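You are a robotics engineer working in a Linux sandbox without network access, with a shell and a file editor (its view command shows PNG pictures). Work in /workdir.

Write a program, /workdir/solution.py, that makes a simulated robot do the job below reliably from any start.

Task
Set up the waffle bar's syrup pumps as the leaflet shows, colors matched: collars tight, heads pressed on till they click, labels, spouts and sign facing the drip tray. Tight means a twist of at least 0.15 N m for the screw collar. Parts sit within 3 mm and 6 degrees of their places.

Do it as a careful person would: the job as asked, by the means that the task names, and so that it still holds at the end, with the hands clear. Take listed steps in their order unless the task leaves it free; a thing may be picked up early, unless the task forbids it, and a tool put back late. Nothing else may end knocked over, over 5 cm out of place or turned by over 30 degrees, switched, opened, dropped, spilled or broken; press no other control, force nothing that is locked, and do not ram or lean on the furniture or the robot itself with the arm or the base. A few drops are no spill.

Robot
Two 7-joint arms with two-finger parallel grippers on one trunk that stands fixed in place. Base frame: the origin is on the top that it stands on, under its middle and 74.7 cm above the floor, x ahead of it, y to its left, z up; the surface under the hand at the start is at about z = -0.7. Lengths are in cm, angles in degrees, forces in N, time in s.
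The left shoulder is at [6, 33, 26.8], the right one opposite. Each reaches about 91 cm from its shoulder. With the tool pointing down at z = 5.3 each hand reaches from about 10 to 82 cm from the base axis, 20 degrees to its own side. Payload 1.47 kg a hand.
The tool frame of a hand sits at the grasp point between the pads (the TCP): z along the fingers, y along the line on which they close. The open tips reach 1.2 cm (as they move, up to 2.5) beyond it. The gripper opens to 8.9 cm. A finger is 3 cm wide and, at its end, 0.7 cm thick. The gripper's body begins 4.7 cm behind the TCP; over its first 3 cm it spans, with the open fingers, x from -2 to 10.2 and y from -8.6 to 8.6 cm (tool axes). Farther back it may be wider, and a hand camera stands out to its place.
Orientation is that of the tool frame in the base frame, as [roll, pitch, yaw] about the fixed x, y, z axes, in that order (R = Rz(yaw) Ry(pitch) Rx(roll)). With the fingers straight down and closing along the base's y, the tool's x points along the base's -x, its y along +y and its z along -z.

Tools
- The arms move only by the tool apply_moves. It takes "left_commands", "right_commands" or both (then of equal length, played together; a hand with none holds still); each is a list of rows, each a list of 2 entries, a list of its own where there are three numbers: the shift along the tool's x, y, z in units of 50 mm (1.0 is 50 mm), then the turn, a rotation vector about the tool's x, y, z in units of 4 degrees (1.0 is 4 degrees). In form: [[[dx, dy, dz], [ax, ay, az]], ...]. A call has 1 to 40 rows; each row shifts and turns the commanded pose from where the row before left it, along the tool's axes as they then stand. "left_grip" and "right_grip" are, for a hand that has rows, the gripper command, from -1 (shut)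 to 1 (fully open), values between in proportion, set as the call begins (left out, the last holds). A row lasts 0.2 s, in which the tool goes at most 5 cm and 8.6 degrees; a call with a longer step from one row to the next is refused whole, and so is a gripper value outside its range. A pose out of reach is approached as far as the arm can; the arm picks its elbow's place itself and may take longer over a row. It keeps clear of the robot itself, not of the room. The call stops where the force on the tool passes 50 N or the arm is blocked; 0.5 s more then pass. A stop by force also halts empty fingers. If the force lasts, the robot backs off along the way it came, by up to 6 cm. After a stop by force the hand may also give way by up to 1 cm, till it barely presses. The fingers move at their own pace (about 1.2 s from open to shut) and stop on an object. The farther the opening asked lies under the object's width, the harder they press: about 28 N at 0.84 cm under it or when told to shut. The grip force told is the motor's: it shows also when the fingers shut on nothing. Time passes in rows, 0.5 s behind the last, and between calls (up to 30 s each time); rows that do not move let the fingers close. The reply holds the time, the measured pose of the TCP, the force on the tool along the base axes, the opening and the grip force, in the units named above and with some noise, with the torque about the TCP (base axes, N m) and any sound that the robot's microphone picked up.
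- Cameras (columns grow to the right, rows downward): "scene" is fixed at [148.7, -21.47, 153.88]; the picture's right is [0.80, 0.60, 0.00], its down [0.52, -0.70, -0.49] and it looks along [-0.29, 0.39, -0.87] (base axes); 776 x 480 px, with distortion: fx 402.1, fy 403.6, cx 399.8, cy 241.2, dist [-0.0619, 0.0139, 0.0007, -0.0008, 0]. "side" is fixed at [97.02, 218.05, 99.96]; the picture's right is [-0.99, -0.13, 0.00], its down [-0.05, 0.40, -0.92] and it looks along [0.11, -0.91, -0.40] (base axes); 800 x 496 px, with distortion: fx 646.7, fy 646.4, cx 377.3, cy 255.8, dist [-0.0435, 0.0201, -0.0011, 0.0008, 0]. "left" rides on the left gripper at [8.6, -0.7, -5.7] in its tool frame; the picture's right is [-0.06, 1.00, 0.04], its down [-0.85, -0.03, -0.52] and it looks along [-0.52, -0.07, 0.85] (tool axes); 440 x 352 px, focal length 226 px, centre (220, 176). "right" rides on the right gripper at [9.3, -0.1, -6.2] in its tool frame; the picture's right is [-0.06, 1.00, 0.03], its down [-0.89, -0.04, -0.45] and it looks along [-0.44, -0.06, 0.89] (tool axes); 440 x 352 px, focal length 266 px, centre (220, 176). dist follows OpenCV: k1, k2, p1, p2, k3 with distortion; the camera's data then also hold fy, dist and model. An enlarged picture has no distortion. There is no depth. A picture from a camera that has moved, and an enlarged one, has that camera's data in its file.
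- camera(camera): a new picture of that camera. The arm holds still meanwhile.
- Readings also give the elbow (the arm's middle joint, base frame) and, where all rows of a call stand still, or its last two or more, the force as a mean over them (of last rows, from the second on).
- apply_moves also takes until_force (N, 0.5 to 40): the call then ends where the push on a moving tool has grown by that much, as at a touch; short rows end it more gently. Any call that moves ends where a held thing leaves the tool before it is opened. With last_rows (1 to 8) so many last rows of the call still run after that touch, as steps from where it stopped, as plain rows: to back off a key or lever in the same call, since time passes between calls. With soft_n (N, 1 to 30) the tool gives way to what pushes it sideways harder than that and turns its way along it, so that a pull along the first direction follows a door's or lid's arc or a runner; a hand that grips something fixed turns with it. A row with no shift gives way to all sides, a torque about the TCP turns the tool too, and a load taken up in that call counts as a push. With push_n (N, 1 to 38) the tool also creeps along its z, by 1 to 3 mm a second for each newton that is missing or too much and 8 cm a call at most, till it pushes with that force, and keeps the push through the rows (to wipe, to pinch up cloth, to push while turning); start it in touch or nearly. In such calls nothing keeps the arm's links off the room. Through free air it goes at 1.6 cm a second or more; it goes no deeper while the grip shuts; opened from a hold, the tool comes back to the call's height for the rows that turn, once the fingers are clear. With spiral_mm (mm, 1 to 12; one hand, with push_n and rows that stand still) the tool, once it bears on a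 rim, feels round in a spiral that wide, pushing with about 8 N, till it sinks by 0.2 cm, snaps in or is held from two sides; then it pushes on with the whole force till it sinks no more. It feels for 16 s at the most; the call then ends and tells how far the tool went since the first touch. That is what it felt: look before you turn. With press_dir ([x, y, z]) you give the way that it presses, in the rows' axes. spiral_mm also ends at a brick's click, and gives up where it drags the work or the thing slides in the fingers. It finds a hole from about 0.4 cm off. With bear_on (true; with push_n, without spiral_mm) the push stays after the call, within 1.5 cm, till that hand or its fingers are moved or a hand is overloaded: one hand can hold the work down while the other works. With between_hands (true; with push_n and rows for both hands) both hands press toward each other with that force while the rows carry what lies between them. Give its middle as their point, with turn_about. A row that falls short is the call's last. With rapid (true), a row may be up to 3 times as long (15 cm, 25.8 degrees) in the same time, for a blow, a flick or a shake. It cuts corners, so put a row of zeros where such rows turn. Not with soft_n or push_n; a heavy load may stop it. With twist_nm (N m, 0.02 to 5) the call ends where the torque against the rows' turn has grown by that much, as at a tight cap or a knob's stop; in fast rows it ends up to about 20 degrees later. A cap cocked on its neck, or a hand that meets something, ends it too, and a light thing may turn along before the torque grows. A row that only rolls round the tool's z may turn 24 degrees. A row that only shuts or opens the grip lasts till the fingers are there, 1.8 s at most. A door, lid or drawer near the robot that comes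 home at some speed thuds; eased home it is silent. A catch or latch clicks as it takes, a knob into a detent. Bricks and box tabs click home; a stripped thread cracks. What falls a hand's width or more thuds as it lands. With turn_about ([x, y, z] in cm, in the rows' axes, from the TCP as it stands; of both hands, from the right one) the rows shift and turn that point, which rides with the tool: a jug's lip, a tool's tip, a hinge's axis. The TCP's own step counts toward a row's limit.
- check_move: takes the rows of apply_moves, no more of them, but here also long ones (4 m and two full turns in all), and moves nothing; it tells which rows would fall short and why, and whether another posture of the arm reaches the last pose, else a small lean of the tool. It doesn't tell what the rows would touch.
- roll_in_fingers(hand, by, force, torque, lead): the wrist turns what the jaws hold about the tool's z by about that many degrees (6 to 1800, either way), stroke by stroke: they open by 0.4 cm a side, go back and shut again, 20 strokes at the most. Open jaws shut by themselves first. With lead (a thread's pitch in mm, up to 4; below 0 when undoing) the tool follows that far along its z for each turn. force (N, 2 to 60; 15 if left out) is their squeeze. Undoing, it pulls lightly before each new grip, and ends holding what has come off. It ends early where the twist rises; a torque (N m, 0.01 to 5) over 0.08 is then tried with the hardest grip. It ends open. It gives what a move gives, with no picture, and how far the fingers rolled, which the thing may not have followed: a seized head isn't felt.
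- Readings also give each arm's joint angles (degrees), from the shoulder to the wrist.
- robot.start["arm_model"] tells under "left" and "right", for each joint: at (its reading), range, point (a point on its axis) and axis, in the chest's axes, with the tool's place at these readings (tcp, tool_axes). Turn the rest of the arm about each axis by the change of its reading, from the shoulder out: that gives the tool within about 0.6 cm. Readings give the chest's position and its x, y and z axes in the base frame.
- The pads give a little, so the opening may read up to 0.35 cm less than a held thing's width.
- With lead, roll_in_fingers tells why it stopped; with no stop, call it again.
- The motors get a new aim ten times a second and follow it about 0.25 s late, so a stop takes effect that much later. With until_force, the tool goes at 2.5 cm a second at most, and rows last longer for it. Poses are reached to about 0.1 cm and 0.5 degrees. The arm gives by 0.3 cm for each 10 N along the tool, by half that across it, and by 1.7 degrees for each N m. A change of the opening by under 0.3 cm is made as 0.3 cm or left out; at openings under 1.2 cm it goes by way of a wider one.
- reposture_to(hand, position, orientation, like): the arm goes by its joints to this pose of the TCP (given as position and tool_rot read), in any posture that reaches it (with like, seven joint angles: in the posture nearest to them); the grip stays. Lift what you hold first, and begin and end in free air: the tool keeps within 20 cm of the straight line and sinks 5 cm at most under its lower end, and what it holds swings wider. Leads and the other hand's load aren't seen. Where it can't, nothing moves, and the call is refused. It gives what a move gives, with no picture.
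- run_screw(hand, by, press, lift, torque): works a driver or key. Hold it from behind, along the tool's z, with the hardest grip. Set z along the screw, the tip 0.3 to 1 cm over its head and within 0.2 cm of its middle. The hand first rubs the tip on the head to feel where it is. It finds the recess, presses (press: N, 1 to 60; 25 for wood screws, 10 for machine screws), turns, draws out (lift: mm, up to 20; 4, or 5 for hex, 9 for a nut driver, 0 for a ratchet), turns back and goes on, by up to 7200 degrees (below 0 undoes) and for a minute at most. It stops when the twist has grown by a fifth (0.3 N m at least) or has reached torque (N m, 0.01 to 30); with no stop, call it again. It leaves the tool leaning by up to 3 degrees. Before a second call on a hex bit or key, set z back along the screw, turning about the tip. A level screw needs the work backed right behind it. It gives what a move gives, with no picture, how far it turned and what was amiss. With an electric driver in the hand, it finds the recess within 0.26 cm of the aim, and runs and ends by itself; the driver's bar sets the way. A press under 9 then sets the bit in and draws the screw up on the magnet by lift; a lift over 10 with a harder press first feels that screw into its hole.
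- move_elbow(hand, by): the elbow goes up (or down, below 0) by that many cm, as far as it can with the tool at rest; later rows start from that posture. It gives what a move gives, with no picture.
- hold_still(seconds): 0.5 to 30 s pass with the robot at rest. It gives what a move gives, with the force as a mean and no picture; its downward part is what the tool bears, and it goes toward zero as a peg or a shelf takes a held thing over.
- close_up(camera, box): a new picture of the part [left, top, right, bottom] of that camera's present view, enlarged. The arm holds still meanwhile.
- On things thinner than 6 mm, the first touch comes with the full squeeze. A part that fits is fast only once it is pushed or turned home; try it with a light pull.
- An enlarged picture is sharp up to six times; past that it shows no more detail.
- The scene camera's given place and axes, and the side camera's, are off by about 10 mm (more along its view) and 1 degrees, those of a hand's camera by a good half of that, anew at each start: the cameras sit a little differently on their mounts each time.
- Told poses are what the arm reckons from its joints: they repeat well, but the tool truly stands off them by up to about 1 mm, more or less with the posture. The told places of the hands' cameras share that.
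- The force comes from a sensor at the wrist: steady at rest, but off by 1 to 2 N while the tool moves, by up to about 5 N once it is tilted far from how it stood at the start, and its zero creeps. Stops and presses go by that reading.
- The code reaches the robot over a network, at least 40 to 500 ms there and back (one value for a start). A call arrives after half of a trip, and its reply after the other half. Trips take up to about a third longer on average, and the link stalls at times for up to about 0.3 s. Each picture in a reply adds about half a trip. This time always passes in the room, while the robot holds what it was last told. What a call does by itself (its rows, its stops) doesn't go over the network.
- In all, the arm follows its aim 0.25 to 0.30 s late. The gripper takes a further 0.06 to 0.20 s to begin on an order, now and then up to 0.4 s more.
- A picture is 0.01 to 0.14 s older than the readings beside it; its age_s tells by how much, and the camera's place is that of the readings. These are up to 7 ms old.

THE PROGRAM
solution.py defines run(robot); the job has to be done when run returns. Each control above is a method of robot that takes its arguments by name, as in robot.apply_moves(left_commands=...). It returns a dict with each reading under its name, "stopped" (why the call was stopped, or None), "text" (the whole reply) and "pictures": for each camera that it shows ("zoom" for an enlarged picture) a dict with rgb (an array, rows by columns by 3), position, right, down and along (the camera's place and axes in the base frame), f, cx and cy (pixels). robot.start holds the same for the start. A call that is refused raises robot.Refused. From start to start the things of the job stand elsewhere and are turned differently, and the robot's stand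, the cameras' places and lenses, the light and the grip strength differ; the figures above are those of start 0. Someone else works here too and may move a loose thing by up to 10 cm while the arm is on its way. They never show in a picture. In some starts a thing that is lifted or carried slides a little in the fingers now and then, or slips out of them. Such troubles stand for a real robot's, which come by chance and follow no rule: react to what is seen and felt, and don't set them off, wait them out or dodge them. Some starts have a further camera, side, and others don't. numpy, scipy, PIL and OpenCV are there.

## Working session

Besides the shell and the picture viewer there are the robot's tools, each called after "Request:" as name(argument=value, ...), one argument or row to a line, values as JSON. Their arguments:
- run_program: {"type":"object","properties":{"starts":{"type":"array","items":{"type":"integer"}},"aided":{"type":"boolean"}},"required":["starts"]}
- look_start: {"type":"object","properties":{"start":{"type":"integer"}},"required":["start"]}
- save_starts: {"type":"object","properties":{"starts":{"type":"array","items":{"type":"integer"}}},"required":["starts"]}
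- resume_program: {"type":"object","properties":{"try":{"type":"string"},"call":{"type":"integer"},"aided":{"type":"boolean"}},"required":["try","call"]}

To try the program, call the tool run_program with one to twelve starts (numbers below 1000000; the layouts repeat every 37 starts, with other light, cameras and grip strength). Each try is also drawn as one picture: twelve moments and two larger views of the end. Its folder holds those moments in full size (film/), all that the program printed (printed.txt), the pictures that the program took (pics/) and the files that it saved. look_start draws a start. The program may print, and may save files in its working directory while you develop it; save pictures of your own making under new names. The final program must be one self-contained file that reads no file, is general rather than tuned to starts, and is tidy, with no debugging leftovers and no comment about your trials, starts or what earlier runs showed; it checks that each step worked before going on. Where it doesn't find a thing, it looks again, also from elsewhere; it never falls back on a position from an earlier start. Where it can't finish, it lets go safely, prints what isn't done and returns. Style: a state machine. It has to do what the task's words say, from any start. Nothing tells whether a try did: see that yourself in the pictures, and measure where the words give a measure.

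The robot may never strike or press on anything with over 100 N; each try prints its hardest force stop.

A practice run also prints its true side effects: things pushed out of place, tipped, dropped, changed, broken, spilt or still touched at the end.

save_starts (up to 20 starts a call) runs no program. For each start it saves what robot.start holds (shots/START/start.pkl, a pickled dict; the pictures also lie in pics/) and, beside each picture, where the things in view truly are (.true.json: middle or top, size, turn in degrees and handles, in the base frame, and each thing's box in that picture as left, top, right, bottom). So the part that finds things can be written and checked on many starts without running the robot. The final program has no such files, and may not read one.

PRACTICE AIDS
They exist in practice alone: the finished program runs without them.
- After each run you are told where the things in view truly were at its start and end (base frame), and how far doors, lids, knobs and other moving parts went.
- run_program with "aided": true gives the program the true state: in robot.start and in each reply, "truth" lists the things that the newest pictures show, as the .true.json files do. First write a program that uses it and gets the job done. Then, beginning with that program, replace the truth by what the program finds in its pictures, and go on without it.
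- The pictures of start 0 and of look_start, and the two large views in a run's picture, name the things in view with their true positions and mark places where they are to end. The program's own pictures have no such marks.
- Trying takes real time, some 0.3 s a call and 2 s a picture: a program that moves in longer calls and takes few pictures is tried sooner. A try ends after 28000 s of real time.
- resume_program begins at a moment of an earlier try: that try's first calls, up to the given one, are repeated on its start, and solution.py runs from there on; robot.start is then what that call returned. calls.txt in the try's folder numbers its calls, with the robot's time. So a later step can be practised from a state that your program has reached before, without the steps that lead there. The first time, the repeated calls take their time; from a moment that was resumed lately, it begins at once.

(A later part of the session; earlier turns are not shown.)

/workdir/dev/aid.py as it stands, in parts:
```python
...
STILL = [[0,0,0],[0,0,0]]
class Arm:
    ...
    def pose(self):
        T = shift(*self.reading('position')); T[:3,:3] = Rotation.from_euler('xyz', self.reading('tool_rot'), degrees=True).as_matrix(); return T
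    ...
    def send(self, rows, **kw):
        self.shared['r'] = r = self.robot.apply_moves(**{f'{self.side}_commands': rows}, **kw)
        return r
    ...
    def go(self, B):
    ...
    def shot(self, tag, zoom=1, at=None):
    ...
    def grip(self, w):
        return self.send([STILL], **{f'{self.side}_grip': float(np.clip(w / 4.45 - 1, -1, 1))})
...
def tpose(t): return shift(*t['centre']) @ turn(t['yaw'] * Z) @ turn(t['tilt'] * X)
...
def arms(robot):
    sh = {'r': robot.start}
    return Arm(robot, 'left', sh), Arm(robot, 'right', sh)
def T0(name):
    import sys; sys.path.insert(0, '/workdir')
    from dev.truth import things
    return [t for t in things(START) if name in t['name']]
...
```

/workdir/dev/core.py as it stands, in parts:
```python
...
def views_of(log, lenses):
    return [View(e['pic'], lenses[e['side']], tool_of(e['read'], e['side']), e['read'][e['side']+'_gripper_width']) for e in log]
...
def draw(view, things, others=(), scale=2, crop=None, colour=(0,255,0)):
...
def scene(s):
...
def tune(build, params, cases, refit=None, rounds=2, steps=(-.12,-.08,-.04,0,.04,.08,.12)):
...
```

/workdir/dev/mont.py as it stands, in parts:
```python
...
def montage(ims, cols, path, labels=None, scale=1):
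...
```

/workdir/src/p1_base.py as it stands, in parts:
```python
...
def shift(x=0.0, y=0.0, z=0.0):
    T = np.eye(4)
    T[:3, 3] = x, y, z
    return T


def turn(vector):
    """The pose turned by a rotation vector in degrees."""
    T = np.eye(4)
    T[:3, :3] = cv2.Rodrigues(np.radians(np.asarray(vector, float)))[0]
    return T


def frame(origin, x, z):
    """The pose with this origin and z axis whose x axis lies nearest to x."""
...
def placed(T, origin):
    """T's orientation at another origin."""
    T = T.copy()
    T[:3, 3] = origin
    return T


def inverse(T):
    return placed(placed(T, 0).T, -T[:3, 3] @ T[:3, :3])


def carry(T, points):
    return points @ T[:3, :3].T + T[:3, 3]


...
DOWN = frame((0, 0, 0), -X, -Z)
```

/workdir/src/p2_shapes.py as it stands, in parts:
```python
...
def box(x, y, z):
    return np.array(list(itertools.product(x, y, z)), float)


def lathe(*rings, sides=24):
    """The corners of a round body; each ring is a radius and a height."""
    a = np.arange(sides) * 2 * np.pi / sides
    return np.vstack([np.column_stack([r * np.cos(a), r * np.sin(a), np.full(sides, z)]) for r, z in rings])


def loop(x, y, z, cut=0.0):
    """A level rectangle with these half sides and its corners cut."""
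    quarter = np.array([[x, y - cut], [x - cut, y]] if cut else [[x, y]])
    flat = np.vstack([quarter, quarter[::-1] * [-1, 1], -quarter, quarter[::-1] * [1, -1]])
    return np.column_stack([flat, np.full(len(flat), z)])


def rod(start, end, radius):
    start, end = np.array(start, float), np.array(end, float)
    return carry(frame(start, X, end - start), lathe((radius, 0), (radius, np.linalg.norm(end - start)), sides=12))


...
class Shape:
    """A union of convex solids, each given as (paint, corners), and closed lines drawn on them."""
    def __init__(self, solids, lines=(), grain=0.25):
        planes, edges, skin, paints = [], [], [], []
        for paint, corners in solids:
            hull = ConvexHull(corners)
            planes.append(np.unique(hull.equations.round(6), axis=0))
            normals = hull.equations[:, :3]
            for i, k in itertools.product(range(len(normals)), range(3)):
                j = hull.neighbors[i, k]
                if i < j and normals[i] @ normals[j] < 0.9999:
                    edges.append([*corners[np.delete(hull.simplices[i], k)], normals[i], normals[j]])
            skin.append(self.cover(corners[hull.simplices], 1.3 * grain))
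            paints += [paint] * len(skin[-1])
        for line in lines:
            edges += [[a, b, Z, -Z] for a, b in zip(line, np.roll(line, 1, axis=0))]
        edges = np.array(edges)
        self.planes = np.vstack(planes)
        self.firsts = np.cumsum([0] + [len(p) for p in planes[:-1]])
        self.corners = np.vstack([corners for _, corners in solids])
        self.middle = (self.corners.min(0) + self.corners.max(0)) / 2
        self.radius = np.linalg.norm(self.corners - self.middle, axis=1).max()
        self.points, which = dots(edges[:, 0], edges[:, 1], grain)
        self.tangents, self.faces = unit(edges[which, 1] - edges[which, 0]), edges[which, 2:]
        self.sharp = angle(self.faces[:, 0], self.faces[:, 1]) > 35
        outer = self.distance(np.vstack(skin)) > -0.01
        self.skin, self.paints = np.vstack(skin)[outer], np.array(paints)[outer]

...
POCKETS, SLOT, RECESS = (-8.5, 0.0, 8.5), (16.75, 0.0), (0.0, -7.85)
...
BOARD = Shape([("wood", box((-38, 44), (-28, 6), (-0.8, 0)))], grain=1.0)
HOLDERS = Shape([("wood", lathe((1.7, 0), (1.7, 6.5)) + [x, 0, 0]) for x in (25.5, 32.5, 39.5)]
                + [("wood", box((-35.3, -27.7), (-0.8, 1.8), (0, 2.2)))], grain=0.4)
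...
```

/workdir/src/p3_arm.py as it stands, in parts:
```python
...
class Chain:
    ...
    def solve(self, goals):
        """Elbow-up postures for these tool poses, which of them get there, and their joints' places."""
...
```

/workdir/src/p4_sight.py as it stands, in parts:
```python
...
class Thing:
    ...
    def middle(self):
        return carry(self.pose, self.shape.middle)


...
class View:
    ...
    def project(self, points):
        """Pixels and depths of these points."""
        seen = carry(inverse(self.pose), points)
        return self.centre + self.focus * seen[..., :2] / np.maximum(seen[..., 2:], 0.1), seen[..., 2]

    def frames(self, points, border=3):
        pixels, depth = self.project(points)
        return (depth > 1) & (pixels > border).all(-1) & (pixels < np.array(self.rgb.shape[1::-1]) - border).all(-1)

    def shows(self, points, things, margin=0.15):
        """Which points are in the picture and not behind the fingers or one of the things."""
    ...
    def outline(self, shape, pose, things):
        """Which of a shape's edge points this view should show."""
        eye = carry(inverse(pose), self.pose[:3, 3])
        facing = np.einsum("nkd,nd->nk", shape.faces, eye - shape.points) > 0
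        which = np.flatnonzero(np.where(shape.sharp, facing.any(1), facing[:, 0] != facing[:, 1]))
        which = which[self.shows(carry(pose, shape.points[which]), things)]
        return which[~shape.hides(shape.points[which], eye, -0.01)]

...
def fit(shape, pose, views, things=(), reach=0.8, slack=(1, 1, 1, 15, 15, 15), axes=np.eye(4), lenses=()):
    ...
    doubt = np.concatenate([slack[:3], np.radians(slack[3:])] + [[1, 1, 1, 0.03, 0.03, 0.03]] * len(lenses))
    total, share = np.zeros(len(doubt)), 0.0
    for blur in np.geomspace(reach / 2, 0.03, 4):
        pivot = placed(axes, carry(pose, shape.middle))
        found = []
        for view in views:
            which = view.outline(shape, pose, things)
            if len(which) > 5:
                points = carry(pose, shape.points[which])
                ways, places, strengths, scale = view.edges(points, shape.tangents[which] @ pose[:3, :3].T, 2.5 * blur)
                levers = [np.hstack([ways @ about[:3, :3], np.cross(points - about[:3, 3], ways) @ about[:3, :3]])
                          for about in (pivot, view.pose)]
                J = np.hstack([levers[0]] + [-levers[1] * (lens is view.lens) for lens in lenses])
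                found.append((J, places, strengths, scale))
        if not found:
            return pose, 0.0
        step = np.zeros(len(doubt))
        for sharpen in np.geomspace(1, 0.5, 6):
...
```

View /workdir/tmp/m.png

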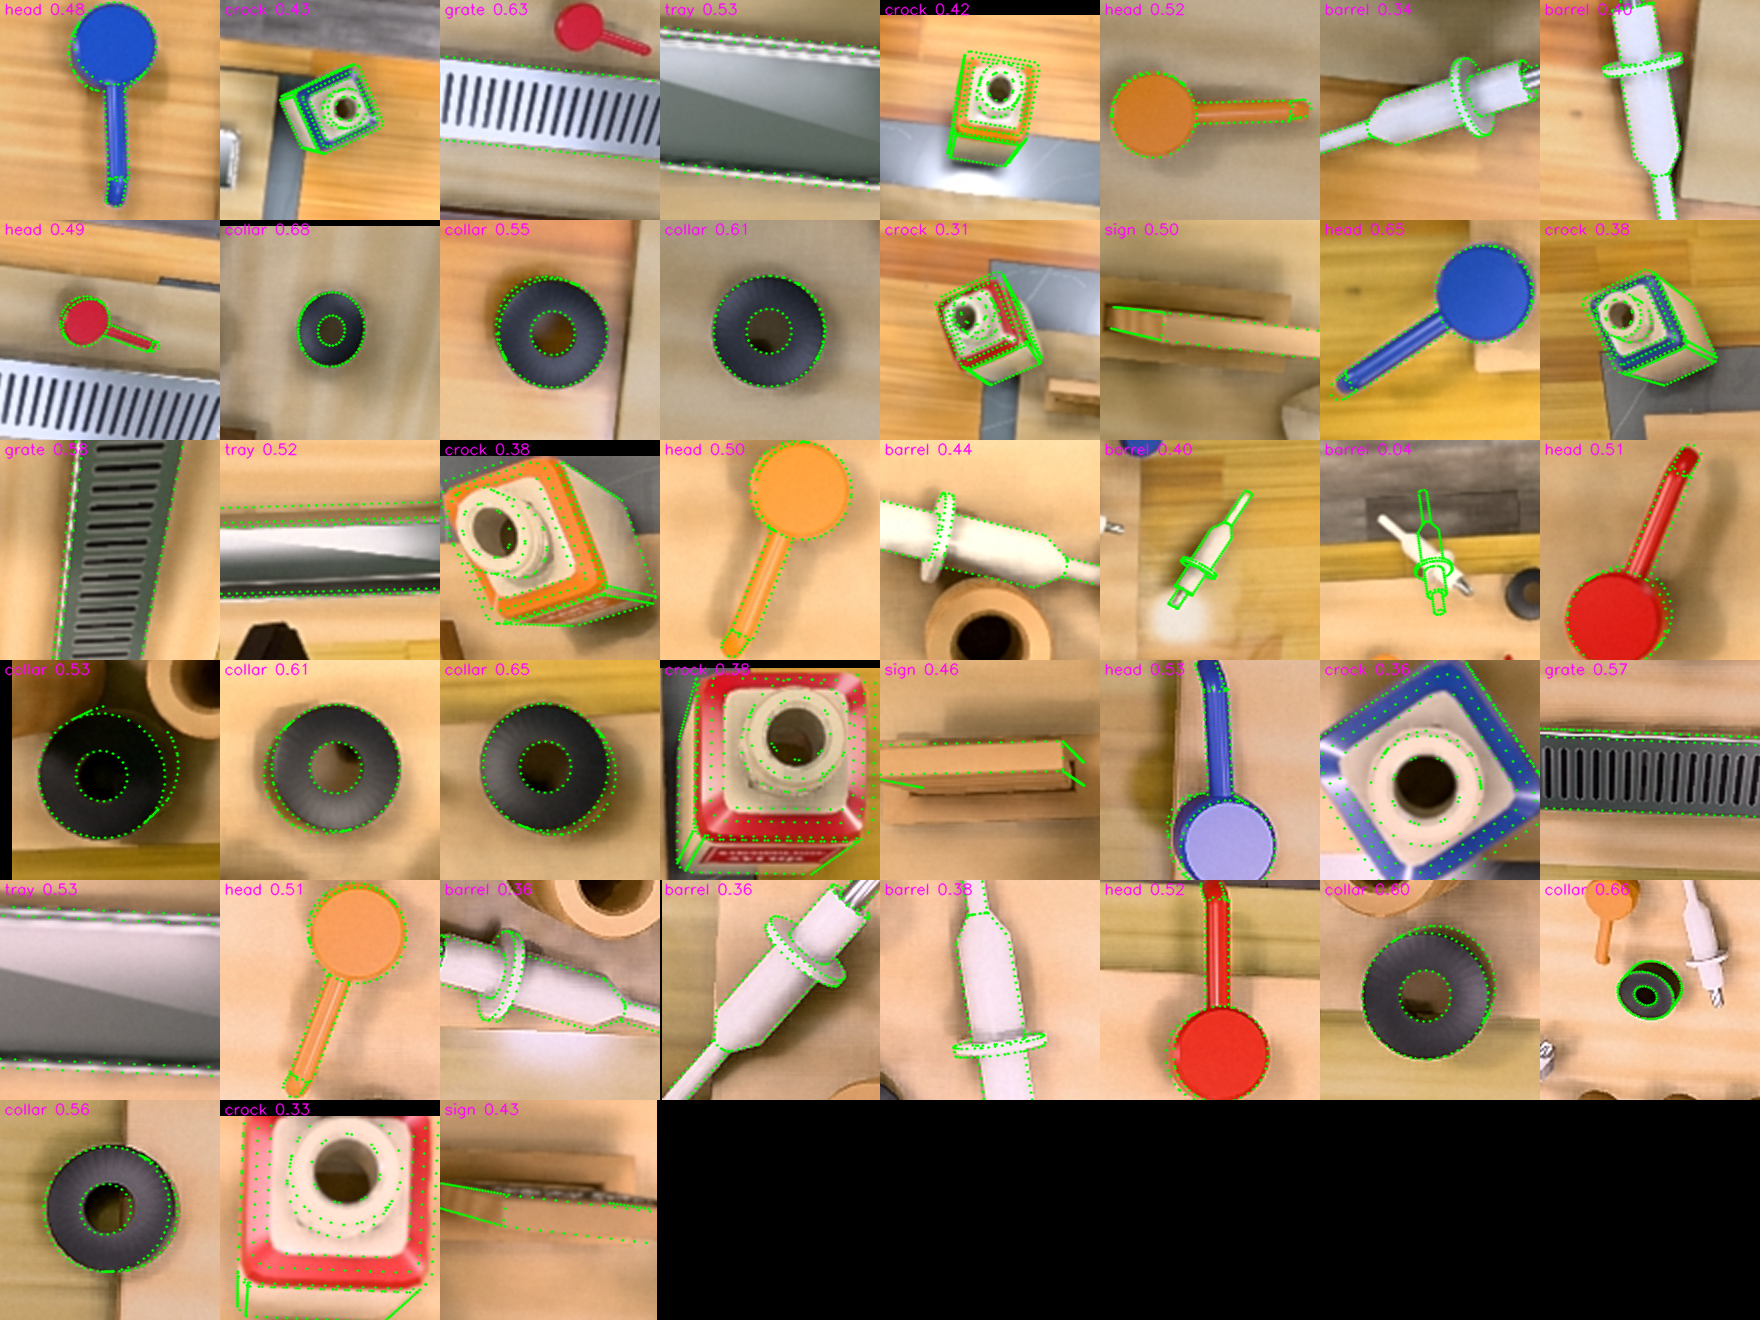

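```bash
cd /workdir && cat >> dev/aid.py <<'EOF'
def eye_pose(at, az, el, dist, side=0):
    return shift(*at) @ turn(az * Z) @ turn(side * X) @ turn((el - 90) * Y) @ frame((0, 0, dist), Y, -Z)
EOF
cat > dev/e6.py <<'EOF'
START = 1
def run(robot):
    L, R = arms(robot)
    L.go(placed(L.pose, [35, 52, 30])); R.go(placed(R.pose, [40, -30, 30]))
    def tour(A, name, at, views, zoom, dist=24):
        for az, el, side in views:
            B = eye_pose(at, az, el, dist, side) @ inverse(A.mount)
            if A.chain.solve([B])[1][0]:
                A.go(B); A.shot(name, zoom, at)
    std = [(0, 45, 0), (0, 80, 25), (80, 45, 0), (-80, 45, 0), (180, 50, 0)]
    tour(R, 'crock', T0('blueberry')[0]['centre'], [(0, 40, 0), (0, 85, 0), (60, 42, 0), (-70, 45, 0), (-130, 45, 0)], 2.2, 28)
    t = T0('tray')[0]; tour(R, 'tray', (tpose(t) @ [9, 0, 0, 1])[:3], [(0, 45, 0), (0, 85, 0), (-80, 45, 0), (-140, 45, 0)], 2.5, 26)
    t = T0('grate')[0]; tour(R, 'grate', (tpose(t) @ [-9, 0, 0, 1])[:3], [(0, 45, 0), (0, 85, 0), (80, 45, 0), (120, 45, 0)], 2.5, 26)
    tour(R, 'sign', T0('sign')[0]['centre'], [(120, 50, 0), (180, 50, 0), (0, 80, 0), (-100, 50, 0)], 2, 30)
    R.go(placed(DOWN, [38, -52, 30]))
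    tour(L, 'head', T0('orange pump')[0]['centre'], std, 3.5, 24)
    tour(L, 'collar', T0('collar')[2]['centre'], std[:4], 5, 22)
    tour(L, 'barrel', T0('barrel')[1]['centre'], [(180, 50, 0), (180, 85, 0), (-100, 50, 0), (-150, 45, 0)], 3, 26)
    tour(L, 'barrel', T0('barrel')[2]['centre'], [(180, 50, 0), (-150, 45, 0), (140, 50, 0)], 2.5, 26)
    L.go(placed(DOWN, [55, 10, 14]))
    for w in (8.9, 6, 4, 2.5, 1.2):
        L.grip(w); L.send([STILL]*3); L.shot('fingers', 1 if w > 5 else 2, L.pose[:3,3])
EOF
cat src/p1_base.py src/p3_arm.py dev/aid.py dev/e6.py > solution.py
```

```text
(no output)
```

Request:
run_program(
  starts=[1],
)

```text
start 1: the program ran to its end; ended at 215 s after 121 calls; force stops 0; side effects: none; picture: runs/016_start1/film.png
truly, at the start (base frame, cm): maple syrup crock middle [25.6, -30.8, 3.6], turned -7.0 degrees; blueberry syrup crock middle [60.3, -49.7, 3.6], turned 115.0 degrees; strawberry syrup crock middle [30.9, -44.5, 4.1], turned -162.0 degrees; pump barrel middle [36.7, 30.3, 0.7], turned 21.0 degrees; pump barrel middle [44.2, 27.6, 5.0], turned -23.0 degrees; pump barrel middle [41.4, 40.2, 0.2], turned 97.0 degrees; long drip tray middle [57.1, -30.2, 0.8], turned 84.0 degrees; drip grate middle [60.1, -1.4, 0.6], turned 84.0 degrees; waffle bar sign middle [35.8, -36.5, 5.3], turned -96.0 degrees; screw collar middle [50.3, 20.5, 0.7], turned 58.0 degrees; screw collar middle [58.6, 28.9, 0.7], turned 89.0 degrees; screw collar middle [54.6, 40.2, -0.1], turned -178.0 degrees; orange pump head middle [62.1, 21.7, 1.1], turned 2.0 degrees; blue pump head middle [66.6, 40.5, 0.3], turned -88.0 degrees; red pump head middle [64.9, -4.2, 1.1], turned -17.0 degrees; syrup caddy middle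 [43.9, -1.9, 1.8], turned 84.0 degrees
truly, at the end (base frame, cm): maple syrup crock middle [25.6, -30.8, 3.6], turned -7.0 degrees; blueberry syrup crock middle [60.3, -49.7, 3.6], turned 115.0 degrees; strawberry syrup crock middle [30.9, -44.5, 4.1], turned -162.0 degrees; pump barrel middle [36.7, 30.3, 0.7], turned 21.0 degrees; pump barrel middle [44.2, 27.6, 5.0], turned -23.0 degrees; pump barrel middle [41.4, 40.2, 0.2], turned 97.0 degrees; long drip tray middle [57.1, -30.2, 0.8], turned 84.0 degrees; drip grate middle [60.1, -1.4, 0.6], turned 84.0 degrees; waffle bar sign middle [35.8, -36.5, 5.3], turned -96.0 degrees; screw collar middle [50.3, 20.5, 0.7], turned 58.0 degrees; screw collar middle [58.6, 28.9, 0.7], turned 89.0 degrees; screw collar middle [54.6, 40.2, -0.1], turned -178.0 degrees; orange pump head middle [62.1, 21.7, 1.1], turned 2.0 degrees; blue pump head middle [66.6, 40.5, 0.3], turned -88.0 degrees; red pump head middle [64.9, -4.2, 1.1], turned -17.0 degrees; syrup board middle [50.9, -3.4, 2.7], turned 84.0 degrees
  no 60 right hand would fall short: row 3, 4, 5, 6, 7, 8 (row 3: joint 7 at its end (1 is at the shoulder); short by 0.3 cm and 2.0 degrees; another posture 
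  no -130 right hand would fall short: row 15, 16, 17 (row 15: joint 7 at its end (1 is at the shoulder); short by 0.8 cm and 6.0 degrees; another posture of th
  no 80 right hand would fall short: row 9, 10, 11 (row 9: joint 7 at its end (1 is at the shoulder); short by 0.6 cm and 5.0 degrees; another posture of the 
  no 180 right hand would fall short: row 20 (row 20: joint 3, 7 at its end (1 is at the shoulder); short by 0.5 cm and 10.0 degrees; another posture of the ar
  no -100 right hand would fall short: row 12, 13, 14, 15, 16, 17 (row 12: joint 2, 7 at its end (1 is at the shoulder); short by 0.3 cm and 3.0 degrees; anothe
  no 105 right hand would fall short: row 12, 13, 14, 15 (row 12: joint 3, 7 at its end (1 is at the shoulder); short by 1.8 cm and 7.0 degrees; another postur
  no -160 left hand would fall short: row 17, 18, 19, 20 (row 17: joint 7 at its end (1 is at the shoulder); short by 0.7 cm and 9.0 degrees; another posture of
  no -160 left hand would fall short: row 16, 17, 18, 19, 20 (row 16: joint 7 at its end (1 is at the shoulder); short by 0.4 cm and 5.0 degrees; another postur
```

```bash
cd /workdir && cat > dev/t_close.py <<'EOF'
from dev.core import *
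V0, T, pose = scene(1)
lenses = dict(right=V0[0].lens, left=V0[-1].lens)
log = pickle.load(open('runs/016_start1/log.pkl','rb'))
V = views_of(log, lenses)
if __name__ == '__main__':
    for t in T:
        if t.name in ('caddy','holders','leaflet'): continue
        t.pose = fit(t.shape, t.pose, V, [o for o in T if o is not t], reach=0.3, slack=(.2,.2,.1,.1,.1,2))[0]
    sel = sys.argv[1].split(',')
    ims = [draw(v, [t for t in T if t.name == e['tag']] if e['tag']!='fingers' else [v.fingers], T, scale=1) for v, e in zip(V, log) if e['tag'] in sel]
    montage(ims, 4, 'tmp/m.png')
EOF
python -m dev.t_close crock,tray,grate,sign
```

```text
(no output)
```

View /workdir/tmp/m.png

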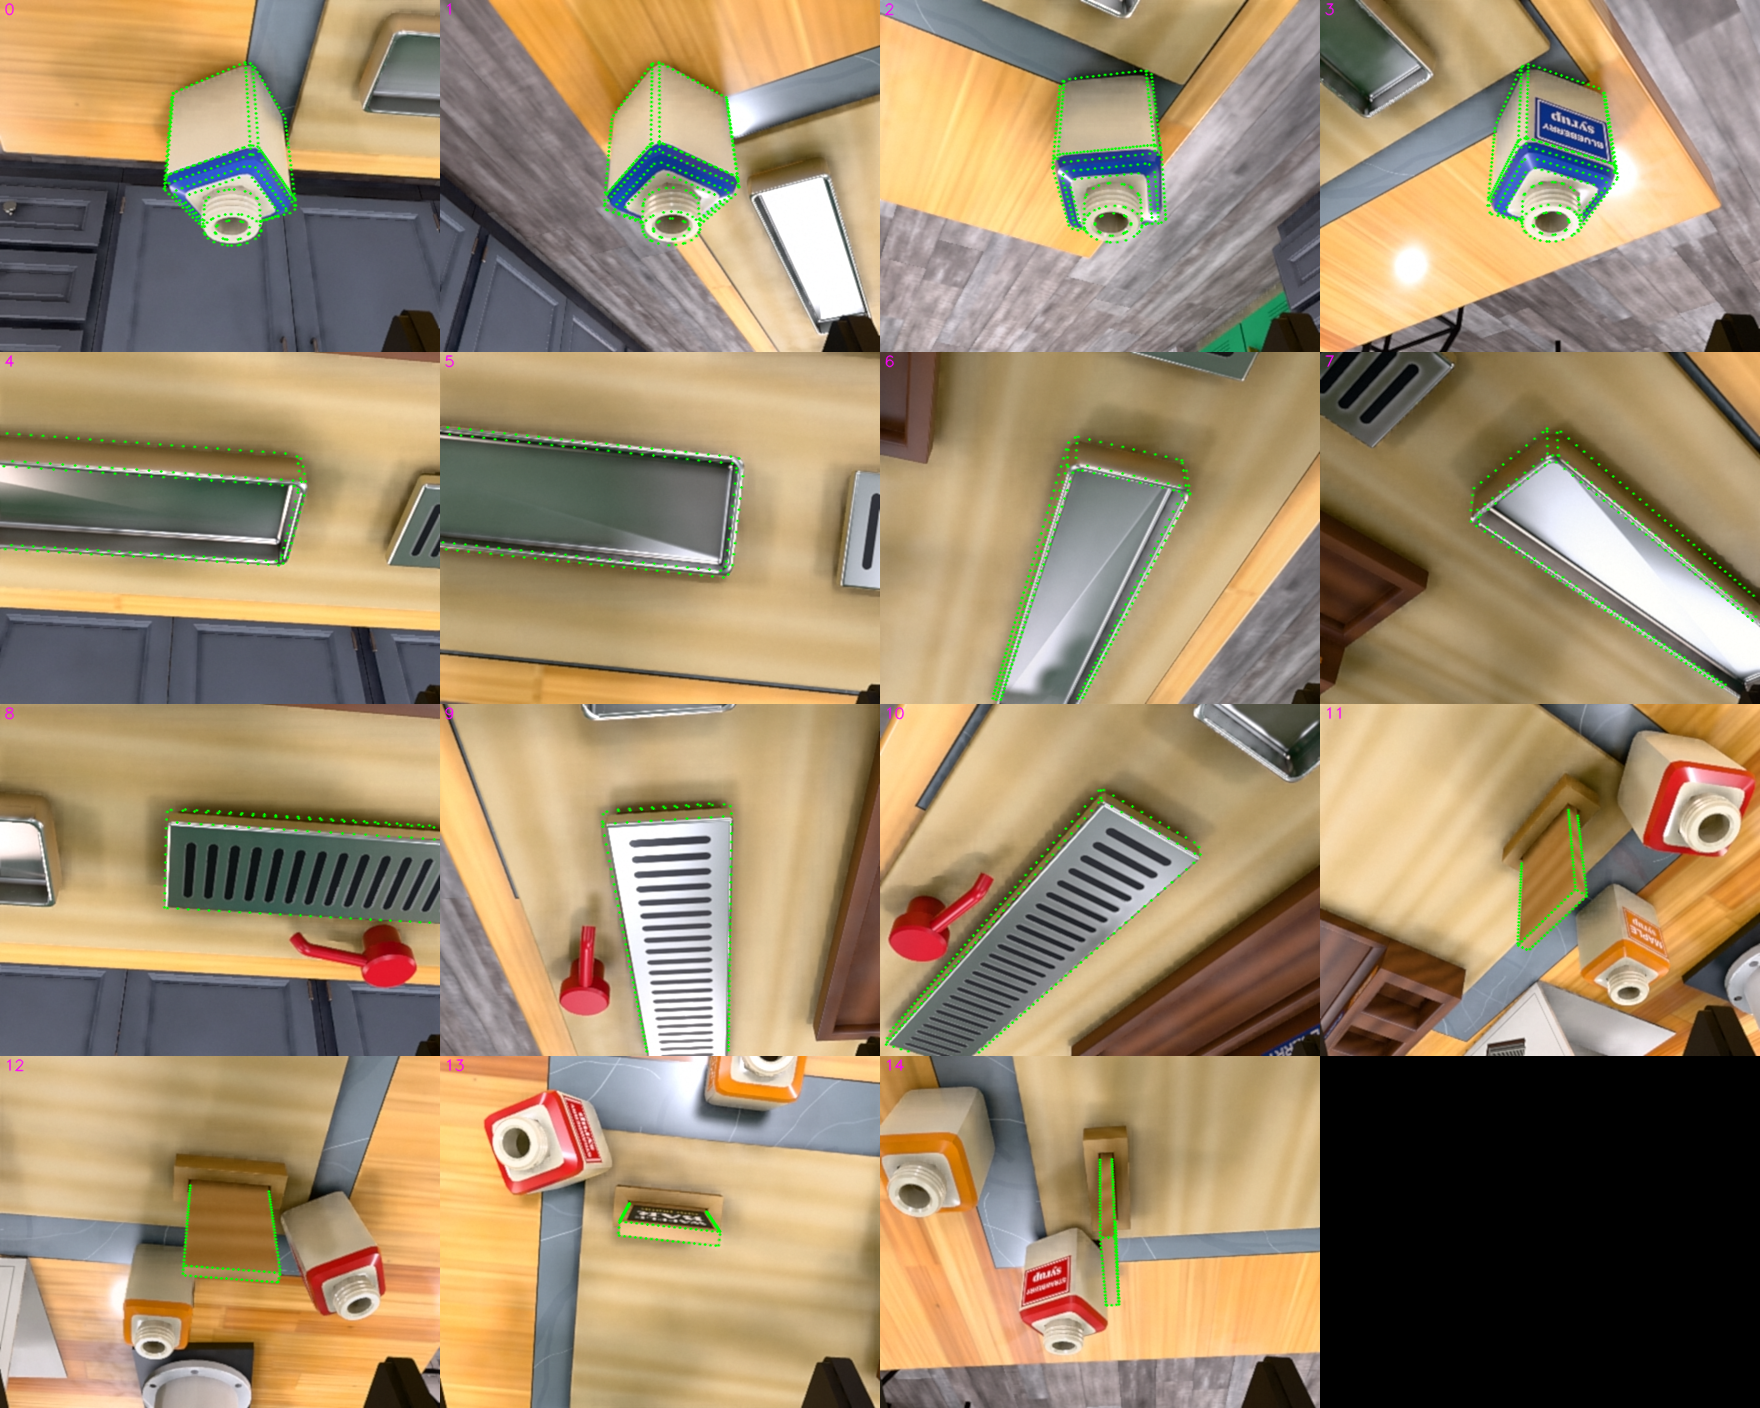

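```bash
cd /workdir && python -m dev.t_close head,collar,barrel,fingers
```

```text
(no output)
```

View /workdir/tmp/m.png

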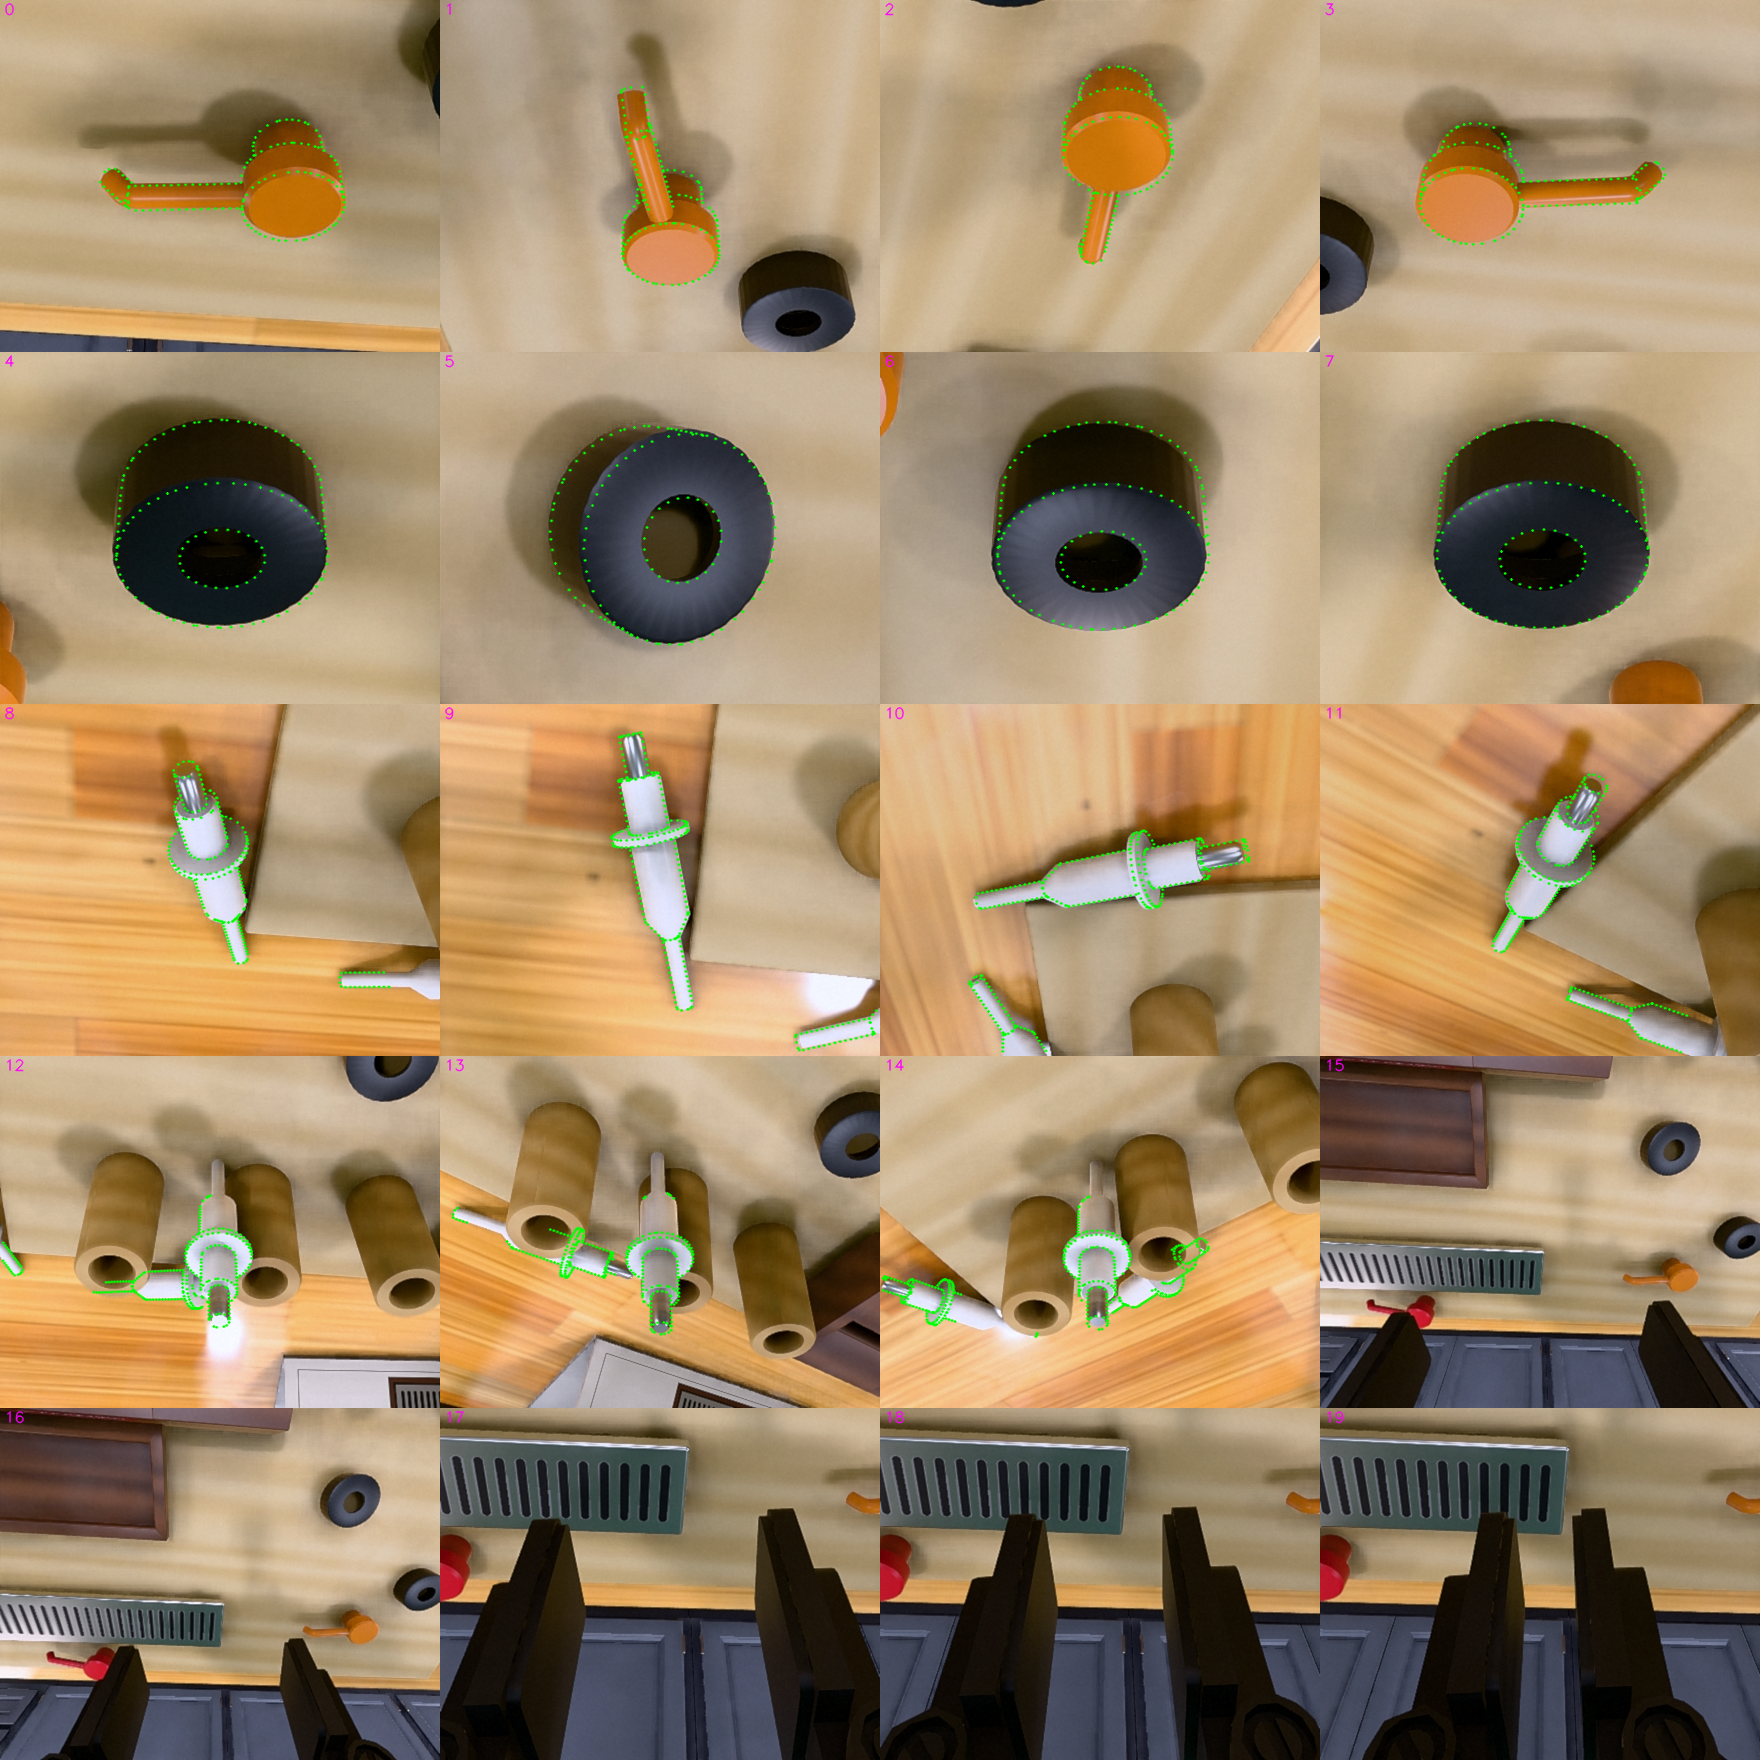

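```bash
cd /workdir && python - <<'EOF'
import re
s=open('src/p2_shapes.py').read()
s=s.replace('''    """A level rectangle with these half sides and its corners cut."""
    quarter = np.array([[x, y - cut], [x - cut, y]] if cut else [[x, y]])
''','''    """A level rectangle with these half sides and its corners rounded."""
    a = np.radians([0, 30, 60, 90] if cut else [0])
    quarter = np.column_stack([x - cut + cut * np.cos(a), y - cut + cut * np.sin(a)])
''').replace('cut','rounding')
s=s.replace("if i < j and normals[i]","if i < j and paint != \"mirror\" and normals[i]")
s=s.replace("for x in (25.5, 32.5, 39.5)","for x in (24.5, 31, 37.5)").replace("lathe((1.7, 0), (1.7, 6.5)) + [x, 0, 0]","lathe((1.5, 0), (1.5, 6.5)) + [x, 0.45, 0]")
open('src/p2_shapes.py','w').write(s)
s=open('src/p4_sight.py').read()
s=s.replace("which = which[self.shows(carry(pose, shape.points[which]), things)]","points = carry(pose, shape.points[which])\n        which = which[self.frames(points) if shape is self.fingers.shape else self.shows(points, things)]")
open('src/p4_sight.py','w').write(s)
EOF
cat > dev/t_tune.py <<'EOF'
from dev.core import *
from dev.t_close import V as VC, T as TC
def cases(name, starts=STARTS[:6], close=True):
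    out = []
    for s in starts:
        V, T, pose = scene(s)
        for t in T:
            if t.name == name:
                vs = [v for v in (V + VC if s == 1 and close else V) if v.frames(t.middle[None], -30)[0] and v.project(t.middle)[1] / v.focus < 0.13]
                out.append([t.pose, vs, [o for o in T if o is not t]])
    return out
which = sys.argv[1]
flat = dict(slack=(.2,.2,.05,.2,.2,3))
if which == 'crock':
    def b(a, r, z0, z1, a2, r2, z2, nr, hole, top):
        return Shape([('cream', np.vstack([loop(a,a,z,r) for z in (0,z0)])), ('colour', np.vstack([loop(a,a,z0,r), loop(a,a,z1,r), loop(a2,a2,z2,r2)])), ('cream', lathe((nr,z2),(nr,top)))], [lathe((hole,top))], grain=0.2)
    print(tune(b, dict(a=2.7,r=.55,z0=6.3,z1=6.8,a2=1.95,r2=.45,z2=7.5,nr=1.4,hole=.9,top=9), cases('crock'), flat, 3))
if which == 'tray':
    def b(x,y,z,xi,yi,zi):
        return Shape([('mirror', box((-12,12),(-2.7,2.7),(0,1.5)))], [loop(x,y,z,.4), loop(xi,yi,zi,.2)], grain=0.3)
    print(tune(b, dict(x=12,y=2.7,z=1.7,xi=11.7,yi=2.4,zi=1.7), cases('tray'), flat, 2))
    def b(x,y,z,w,l,p):
        return Shape([('mirror', box((-12,12),(-2.7,2.7),(0,1.1)))], [loop(x,y,z)] + [loop(w,l,1.4,w*.99) + [k*p/11,0,0] for k in range(-11,12)], grain=0.4)
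    print(tune(b, dict(x=12,y=2.7,z=1.35,w=.22,l=1.8,p=11), cases('grate'), flat, 2))
if which == 'small':
    def b(r,h,hole):
        return Shape([('black', lathe((r,0),(r,h)))], [lathe((hole,h))], grain=0.2)
    print(tune(b, dict(r=1.87,h=1.6,hole=.76), cases('collar'), dict(slack=(.2,.2,.2,1,1,1)), 2))
    def b(rb,z1,rc,z2,rt,zs,rs,ys,yt,zt):
        return Shape([("colour", lathe((rb, 0), (rb, z1))), ("colour", lathe((rc, z1), (rc, z2),(rt,2.5))), ("colour", rod((0, -1.2, zs), (0, ys, zs), rs)), ("colour", rod((0, ys+.1, zs), (0, yt, zt), rs))], grain=0.15)
    print(tune(b, dict(rb=1,z1=1.4,rc=1.4,z2=2.33,rt=1.25,zs=2,rs=.33,ys=-4.5,yt=-5.15,zt=1.15), cases('head'), dict(slack=(.2,.2,.2,1,1,3)), 2))
    def b(r0,z0,z1,r1,z2,rf,z3,r2,z4,rs,z5):
        return Shape([("white", lathe((r0, 0), (r0, z0), sides=12)), ("white", lathe((r0, z0), (r1, z1), (r1, z2))), ("white", lathe((rf, z2), (rf, z3))), ("white", lathe((r2, z3), (r2, z4))), ("steel", lathe((rs, z4), (rs, z5), sides=12))], grain=0.15)
    print(tune(b, dict(r0=.3,z0=2.8,z1=3.6,r1=.8,z2=6.6,rf=1.35,z3=6.85,r2=.7,z4=8.75,rs=.38,z5=10.2), cases('barrel', [1,3,4,5,6,7]), dict(slack=(.2,.2,.2,1,1,3)), 2))
if which == 'caddy':
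    def b(x0,x1,y0,y1,h,xa,ya,ha,p,sx,sl,sw,rx,ry,rc):
        return Shape([("brown", box((x0, x1), (y0, y1), (0, h))), ("brown", box((-xa, xa), (ya, -3.9), (0, ha)))],
              [loop(p, p, h) + [x, 0, 0] for x in POCKETS] + [loop(sl, sw, h) + [sx, 0, 0], loop(rx, ry, ha) + [0, rc, 0]], grain=0.6)
    print(tune(b, dict(x0=-13,x1=20.5,y0=-4,y1=4,h=3.8,xa=13,ya=-11.7,ha=1.3,p=2.9,sx=16.75,sl=3,sw=.6,rx=12.2,ry=2.9,rc=-7.85), cases('caddy', STARTS[:8]), None, 2))
    def b(x0,x1,y0,y1,h):
        return Shape([("wood", box((x0,x1),(y0,y1),(0,h)))], grain=0.2)
    cs = [[c[0], c[1], [o for o in c[2] if o.name != 'holders']] for c in cases('caddy', STARTS[:8])]
    for c, s in zip(cs, STARTS): c[1] = scene(s)[0] + (VC if s == 1 else [])
    print(tune(b, dict(x0=-35.3,x1=-27.7,y0=-.8,y1=1.8,h=2.2), cs, None, 3, steps=np.arange(-3,4)*.1))
    print(tune(lambda r,h,hole: Shape([('wood', lathe((r,0),(r,h)) + [x,.45,0]) for x in (24.5,31,37.5)], [lathe((hole,h)) + [x,.45,0] for x in (24.5,31,37.5)]), dict(r=1.5,h=6.5,hole=.9), cs, None, 2))
EOF
(python -m dev.t_tune crock > tmp/a.txt; python -m dev.t_tune tray >> tmp/a.txt) & (python -m dev.t_tune small > tmp/b.txt;  python -m dev.t_tune caddy >> tmp/b.txt); wait; cat tmp/a.txt tmp/b.txt
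```

```text
   a 2.652 [36.5 43.8 52.3 56.3 52.4 43.5 33.1]
   r 0.583 [55.4 55.6 56.3 56.3 56.3 56.  55.4]
   z0 6.517 [52.6 53.8 55.2 56.2 56.7 56.5 55.9]
   z1 6.583 [55.4 57.3 57.1 56.8 56.4 56.  55.3]
   a2 1.967 [52.5 54.4 56.3 57.4 56.3 54.3 51.8]
   r2 0.628 [57.1 57.1 57.2 57.4 57.2 57.1 56.9]
   z2 7.288 [57.  57.3 57.4 57.4 56.9 56.4 55.8]
   nr 1.4 [55.7 56.4 57.1 57.2 57.1 56.7 56.5]
   hole 0.811 [56.  56.4 56.9 57.3 57.  56.3 55.5]
   top 8.849 [56.6 57.2 57.3 57.3 57.1 56.6 56.4]
{'a': 2.652, 'r': 0.583, 'z0': 6.517, 'z1': 6.583, 'a2': 1.967, 'r2': 0.628, 'z2': 7.288, 'nr': 1.4, 'hole': 0.811, 'top': 8.849}
   x 11.963 [64.8 65.1 65.5 65.5 65.3 64.1 63.3]
   y 2.684 [56.7 60.1 62.8 65.4 62.9 58.5 52.9]
   z 1.666 [63.3 64.5 65.4 65.4 65.  64.1 62.8]
   xi 11.81 [64.8 65.1 65.5 65.5 65.5 65.5 65.8]
   yi 2.418 [57.  59.9 63.2 65.4 64.3 60.4 56.4]
   zi 1.67 [64.  65.  65.6 65.5 64.9 64.1 63.6]
{'x': 11.963, 'y': 2.684, 'z': 1.666, 'xi': 11.81, 'yi': 2.418, 'zi': 1.67}
   x 11.963 [54.7 55.1 55.1 55.5 55.5 55.4 55.1]
   y 2.638 [51.2 53.2 54.6 55.4 54.4 52.1 49.2]
   z 1.286 [54.7 55.5 55.9 55.6 54.8 53.3 51.8]
   w 0.17 [53.9 54.5 55.8 55.9 54.6 54.1 52.1]
   l 1.641 [56.8 56.7 56.3 55.5 54.6 53.6 52.4]
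   p 11.09 [52.7 54.4 56.3 56.6 56.6 56.  55.7]
{'x': 11.963, 'y': 2.638, 'z': 1.286, 'w': 0.17, 'l': 1.641, 'p': 11.09}
   r 1.864 [45.2 57.9 69.9 74.7 68.2 53.7 40.2]
   h 1.531 [72.7 74.3 75.  75.1 73.7 71.3 69.1]
   hole 0.729 [69.2 71.4 74.1 75.6 73.8 70.8 66.7]
{'r': 1.864, 'h': 1.531, 'hole': 0.729}
   rb 0.872 [63.  63.9 64.2 63.9 63.3 62.8 60.6]
   z1 1.486 [62.8 63.9 63.9 64.3 63.9 64.  63.5]
   rc 1.345 [59.2 61.  62.9 64.2 63.  58.1 51.7]
   z2 2.426 [63.5 63.6 64.  63.7 64.1 63.9 64.7]
   rt 1.26 [64.  64.3 61.1 64.7 64.  60.9 58.2]
   zs 1.958 [59.8 59.7 61.1 61.4 60.9 60.6 60.2]
   rs 0.319 [52.1 54.6 58.9 60.8 59.4 53.4 48. ]
   ys -4.649 [61.2 61.3 61.4 60.9 60.6 60.7 60.5]
   yt -5.051 [59.6 60.1 60.7 61.3 61.5 61.4 60.9]
   zt 1.241 [60.8 61.2 61.2 61.3 61.3 61.  61.3]
{'rb': 0.872, 'z1': 1.486, 'rc': 1.345, 'z2': 2.426, 'rt': 1.26, 'zs': 1.958, 'rs': 0.319, 'ys': -4.649, 'yt': -5.051, 'zt': 1.241}
   r0 0.308 [39.3 42.  46.6 48.4 47.2 43.  39.7]
   z0 2.729 [48.  48.  48.3 48.2 48.3 48.1 45.4]
   z1 3.572 [47.2 47.9 48.4 47.9 48.4 47.9 47.4]
   r1 0.817 [40.3 43.4 46.5 47.9 46.6 43.2 38.2]
   z2 6.571 [46.7 47.1 48.1 48.5 48.2 46.8 45.9]
   rf 1.345 [45.7 46.4 47.6 48.9 47.5 45.8 43.6]
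   z3 6.88 [45.4 47.  48.1 48.7 47.7 45.8 44.7]
   r2 0.698 [44.9 46.1 48.2 48.6 47.1 44.9 42.9]
   z4 8.733 [47.3 47.9 48.4 48.7 48.4 47.7 46.9]
   rs 0.284 [48.5 48.6 48.3 48.5 48.3 47.9 46.7]
   z5 10.105 [48.3 48.4 48.4 48.4 48.3 48.4 48. ]
{'r0': 0.308, 'z0': 2.729, 'z1': 3.572, 'r1': 0.817, 'z2': 6.571, 'rf': 1.345, 'z3': 6.88, 'r2': 0.698, 'z4': 8.733, 'rs': 0.284, 'z5': 10.105}
   x0 -13.048 [77.2 77.  77.2 76.7 77.1 76.3 75.7]
   x1 20.543 [76.4 76.7 76.6 77.1 77.3 77.2 76.2]
   y0 -3.986 [73.6 74.9 76.7 77.3 76.6 74.2 72.6]
   y1 4.029 [72.3 73.7 75.8 77.3 77.1 75.2 73.4]
   h 3.739 [75.6 76.2 77.  77.6 76.5 76.  75.1]
   xa 12.988 [75.5 76.7 77.  77.4 76.5 76.5 75.2]
   ya -11.657 [73.7 75.5 76.8 77.  77.  76.7 75.2]
   ha 1.353 [75.2 76.6 77.  77.  77.1 76.9 75.4]
   p 2.831 [71.4 74.2 76.8 77.2 76.2 73.4 69.9]
   sx 16.736 [77.2 77.2 77.2 77.1 77.  77.  76.9]
   sl 2.858 [77.  77.5 77.4 77.2 77.2 77.3 77.1]
   sw 0.483 [76.4 76.9 77.5 77.4 76.7 76.  75.5]
   rx 12.189 [76.7 77.1 77.4 77.6 77.5 77.1 76.4]
   ry 2.842 [73.3 75.5 76.9 77.6 77.1 75.4 73. ]
   rc -7.918 [73.5 75.6 77.2 77.6 77.  75.4 73. ]
{'x0': -13.048, 'x1': 20.543, 'y0': -3.986, 'y1': 4.029, 'h': 3.739, 'xa': 12.988, 'ya': -11.657, 'ha': 1.353, 'p': 2.831, 'sx': 16.736, 'sl': 2.858, 'sw': 0.483, 'rx': 12.189, 'ry': 2.842, 'rc': -7.918}
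   x0 -35.441 [47.1 47.9 48.8 48.8 48.5 47.9 47.7]
   x1 -27.61 [45.4 47.3 48.6 49.  46.6 43.3 40.4]
   y0 -0.873 [32.6 38.1 44.5 49.2 46.2 40.6 34.4]
   y1 2.051 [43.6 45.2 47.  49.5 47.4 45.2 42. ]
   h 1.636 [47.1 49.  49.6 49.3 47.4 45.2 42.5]
{'x0': -35.441, 'x1': -27.61, 'y0': -0.873, 'y1': 2.051, 'h': 1.636}
   r 1.635 [42.8 48.6 52.4 55.8 57.3 56.5 55.3]
   h 6.568 [55.  56.2 56.7 57.3 57.2 56.4 55.7]
   hole 0.862 [55.2 56.2 57.1 57.5 57.3 56.2 54.4]
{'r': 1.635, 'h': 6.568, 'hole': 0.862}
```

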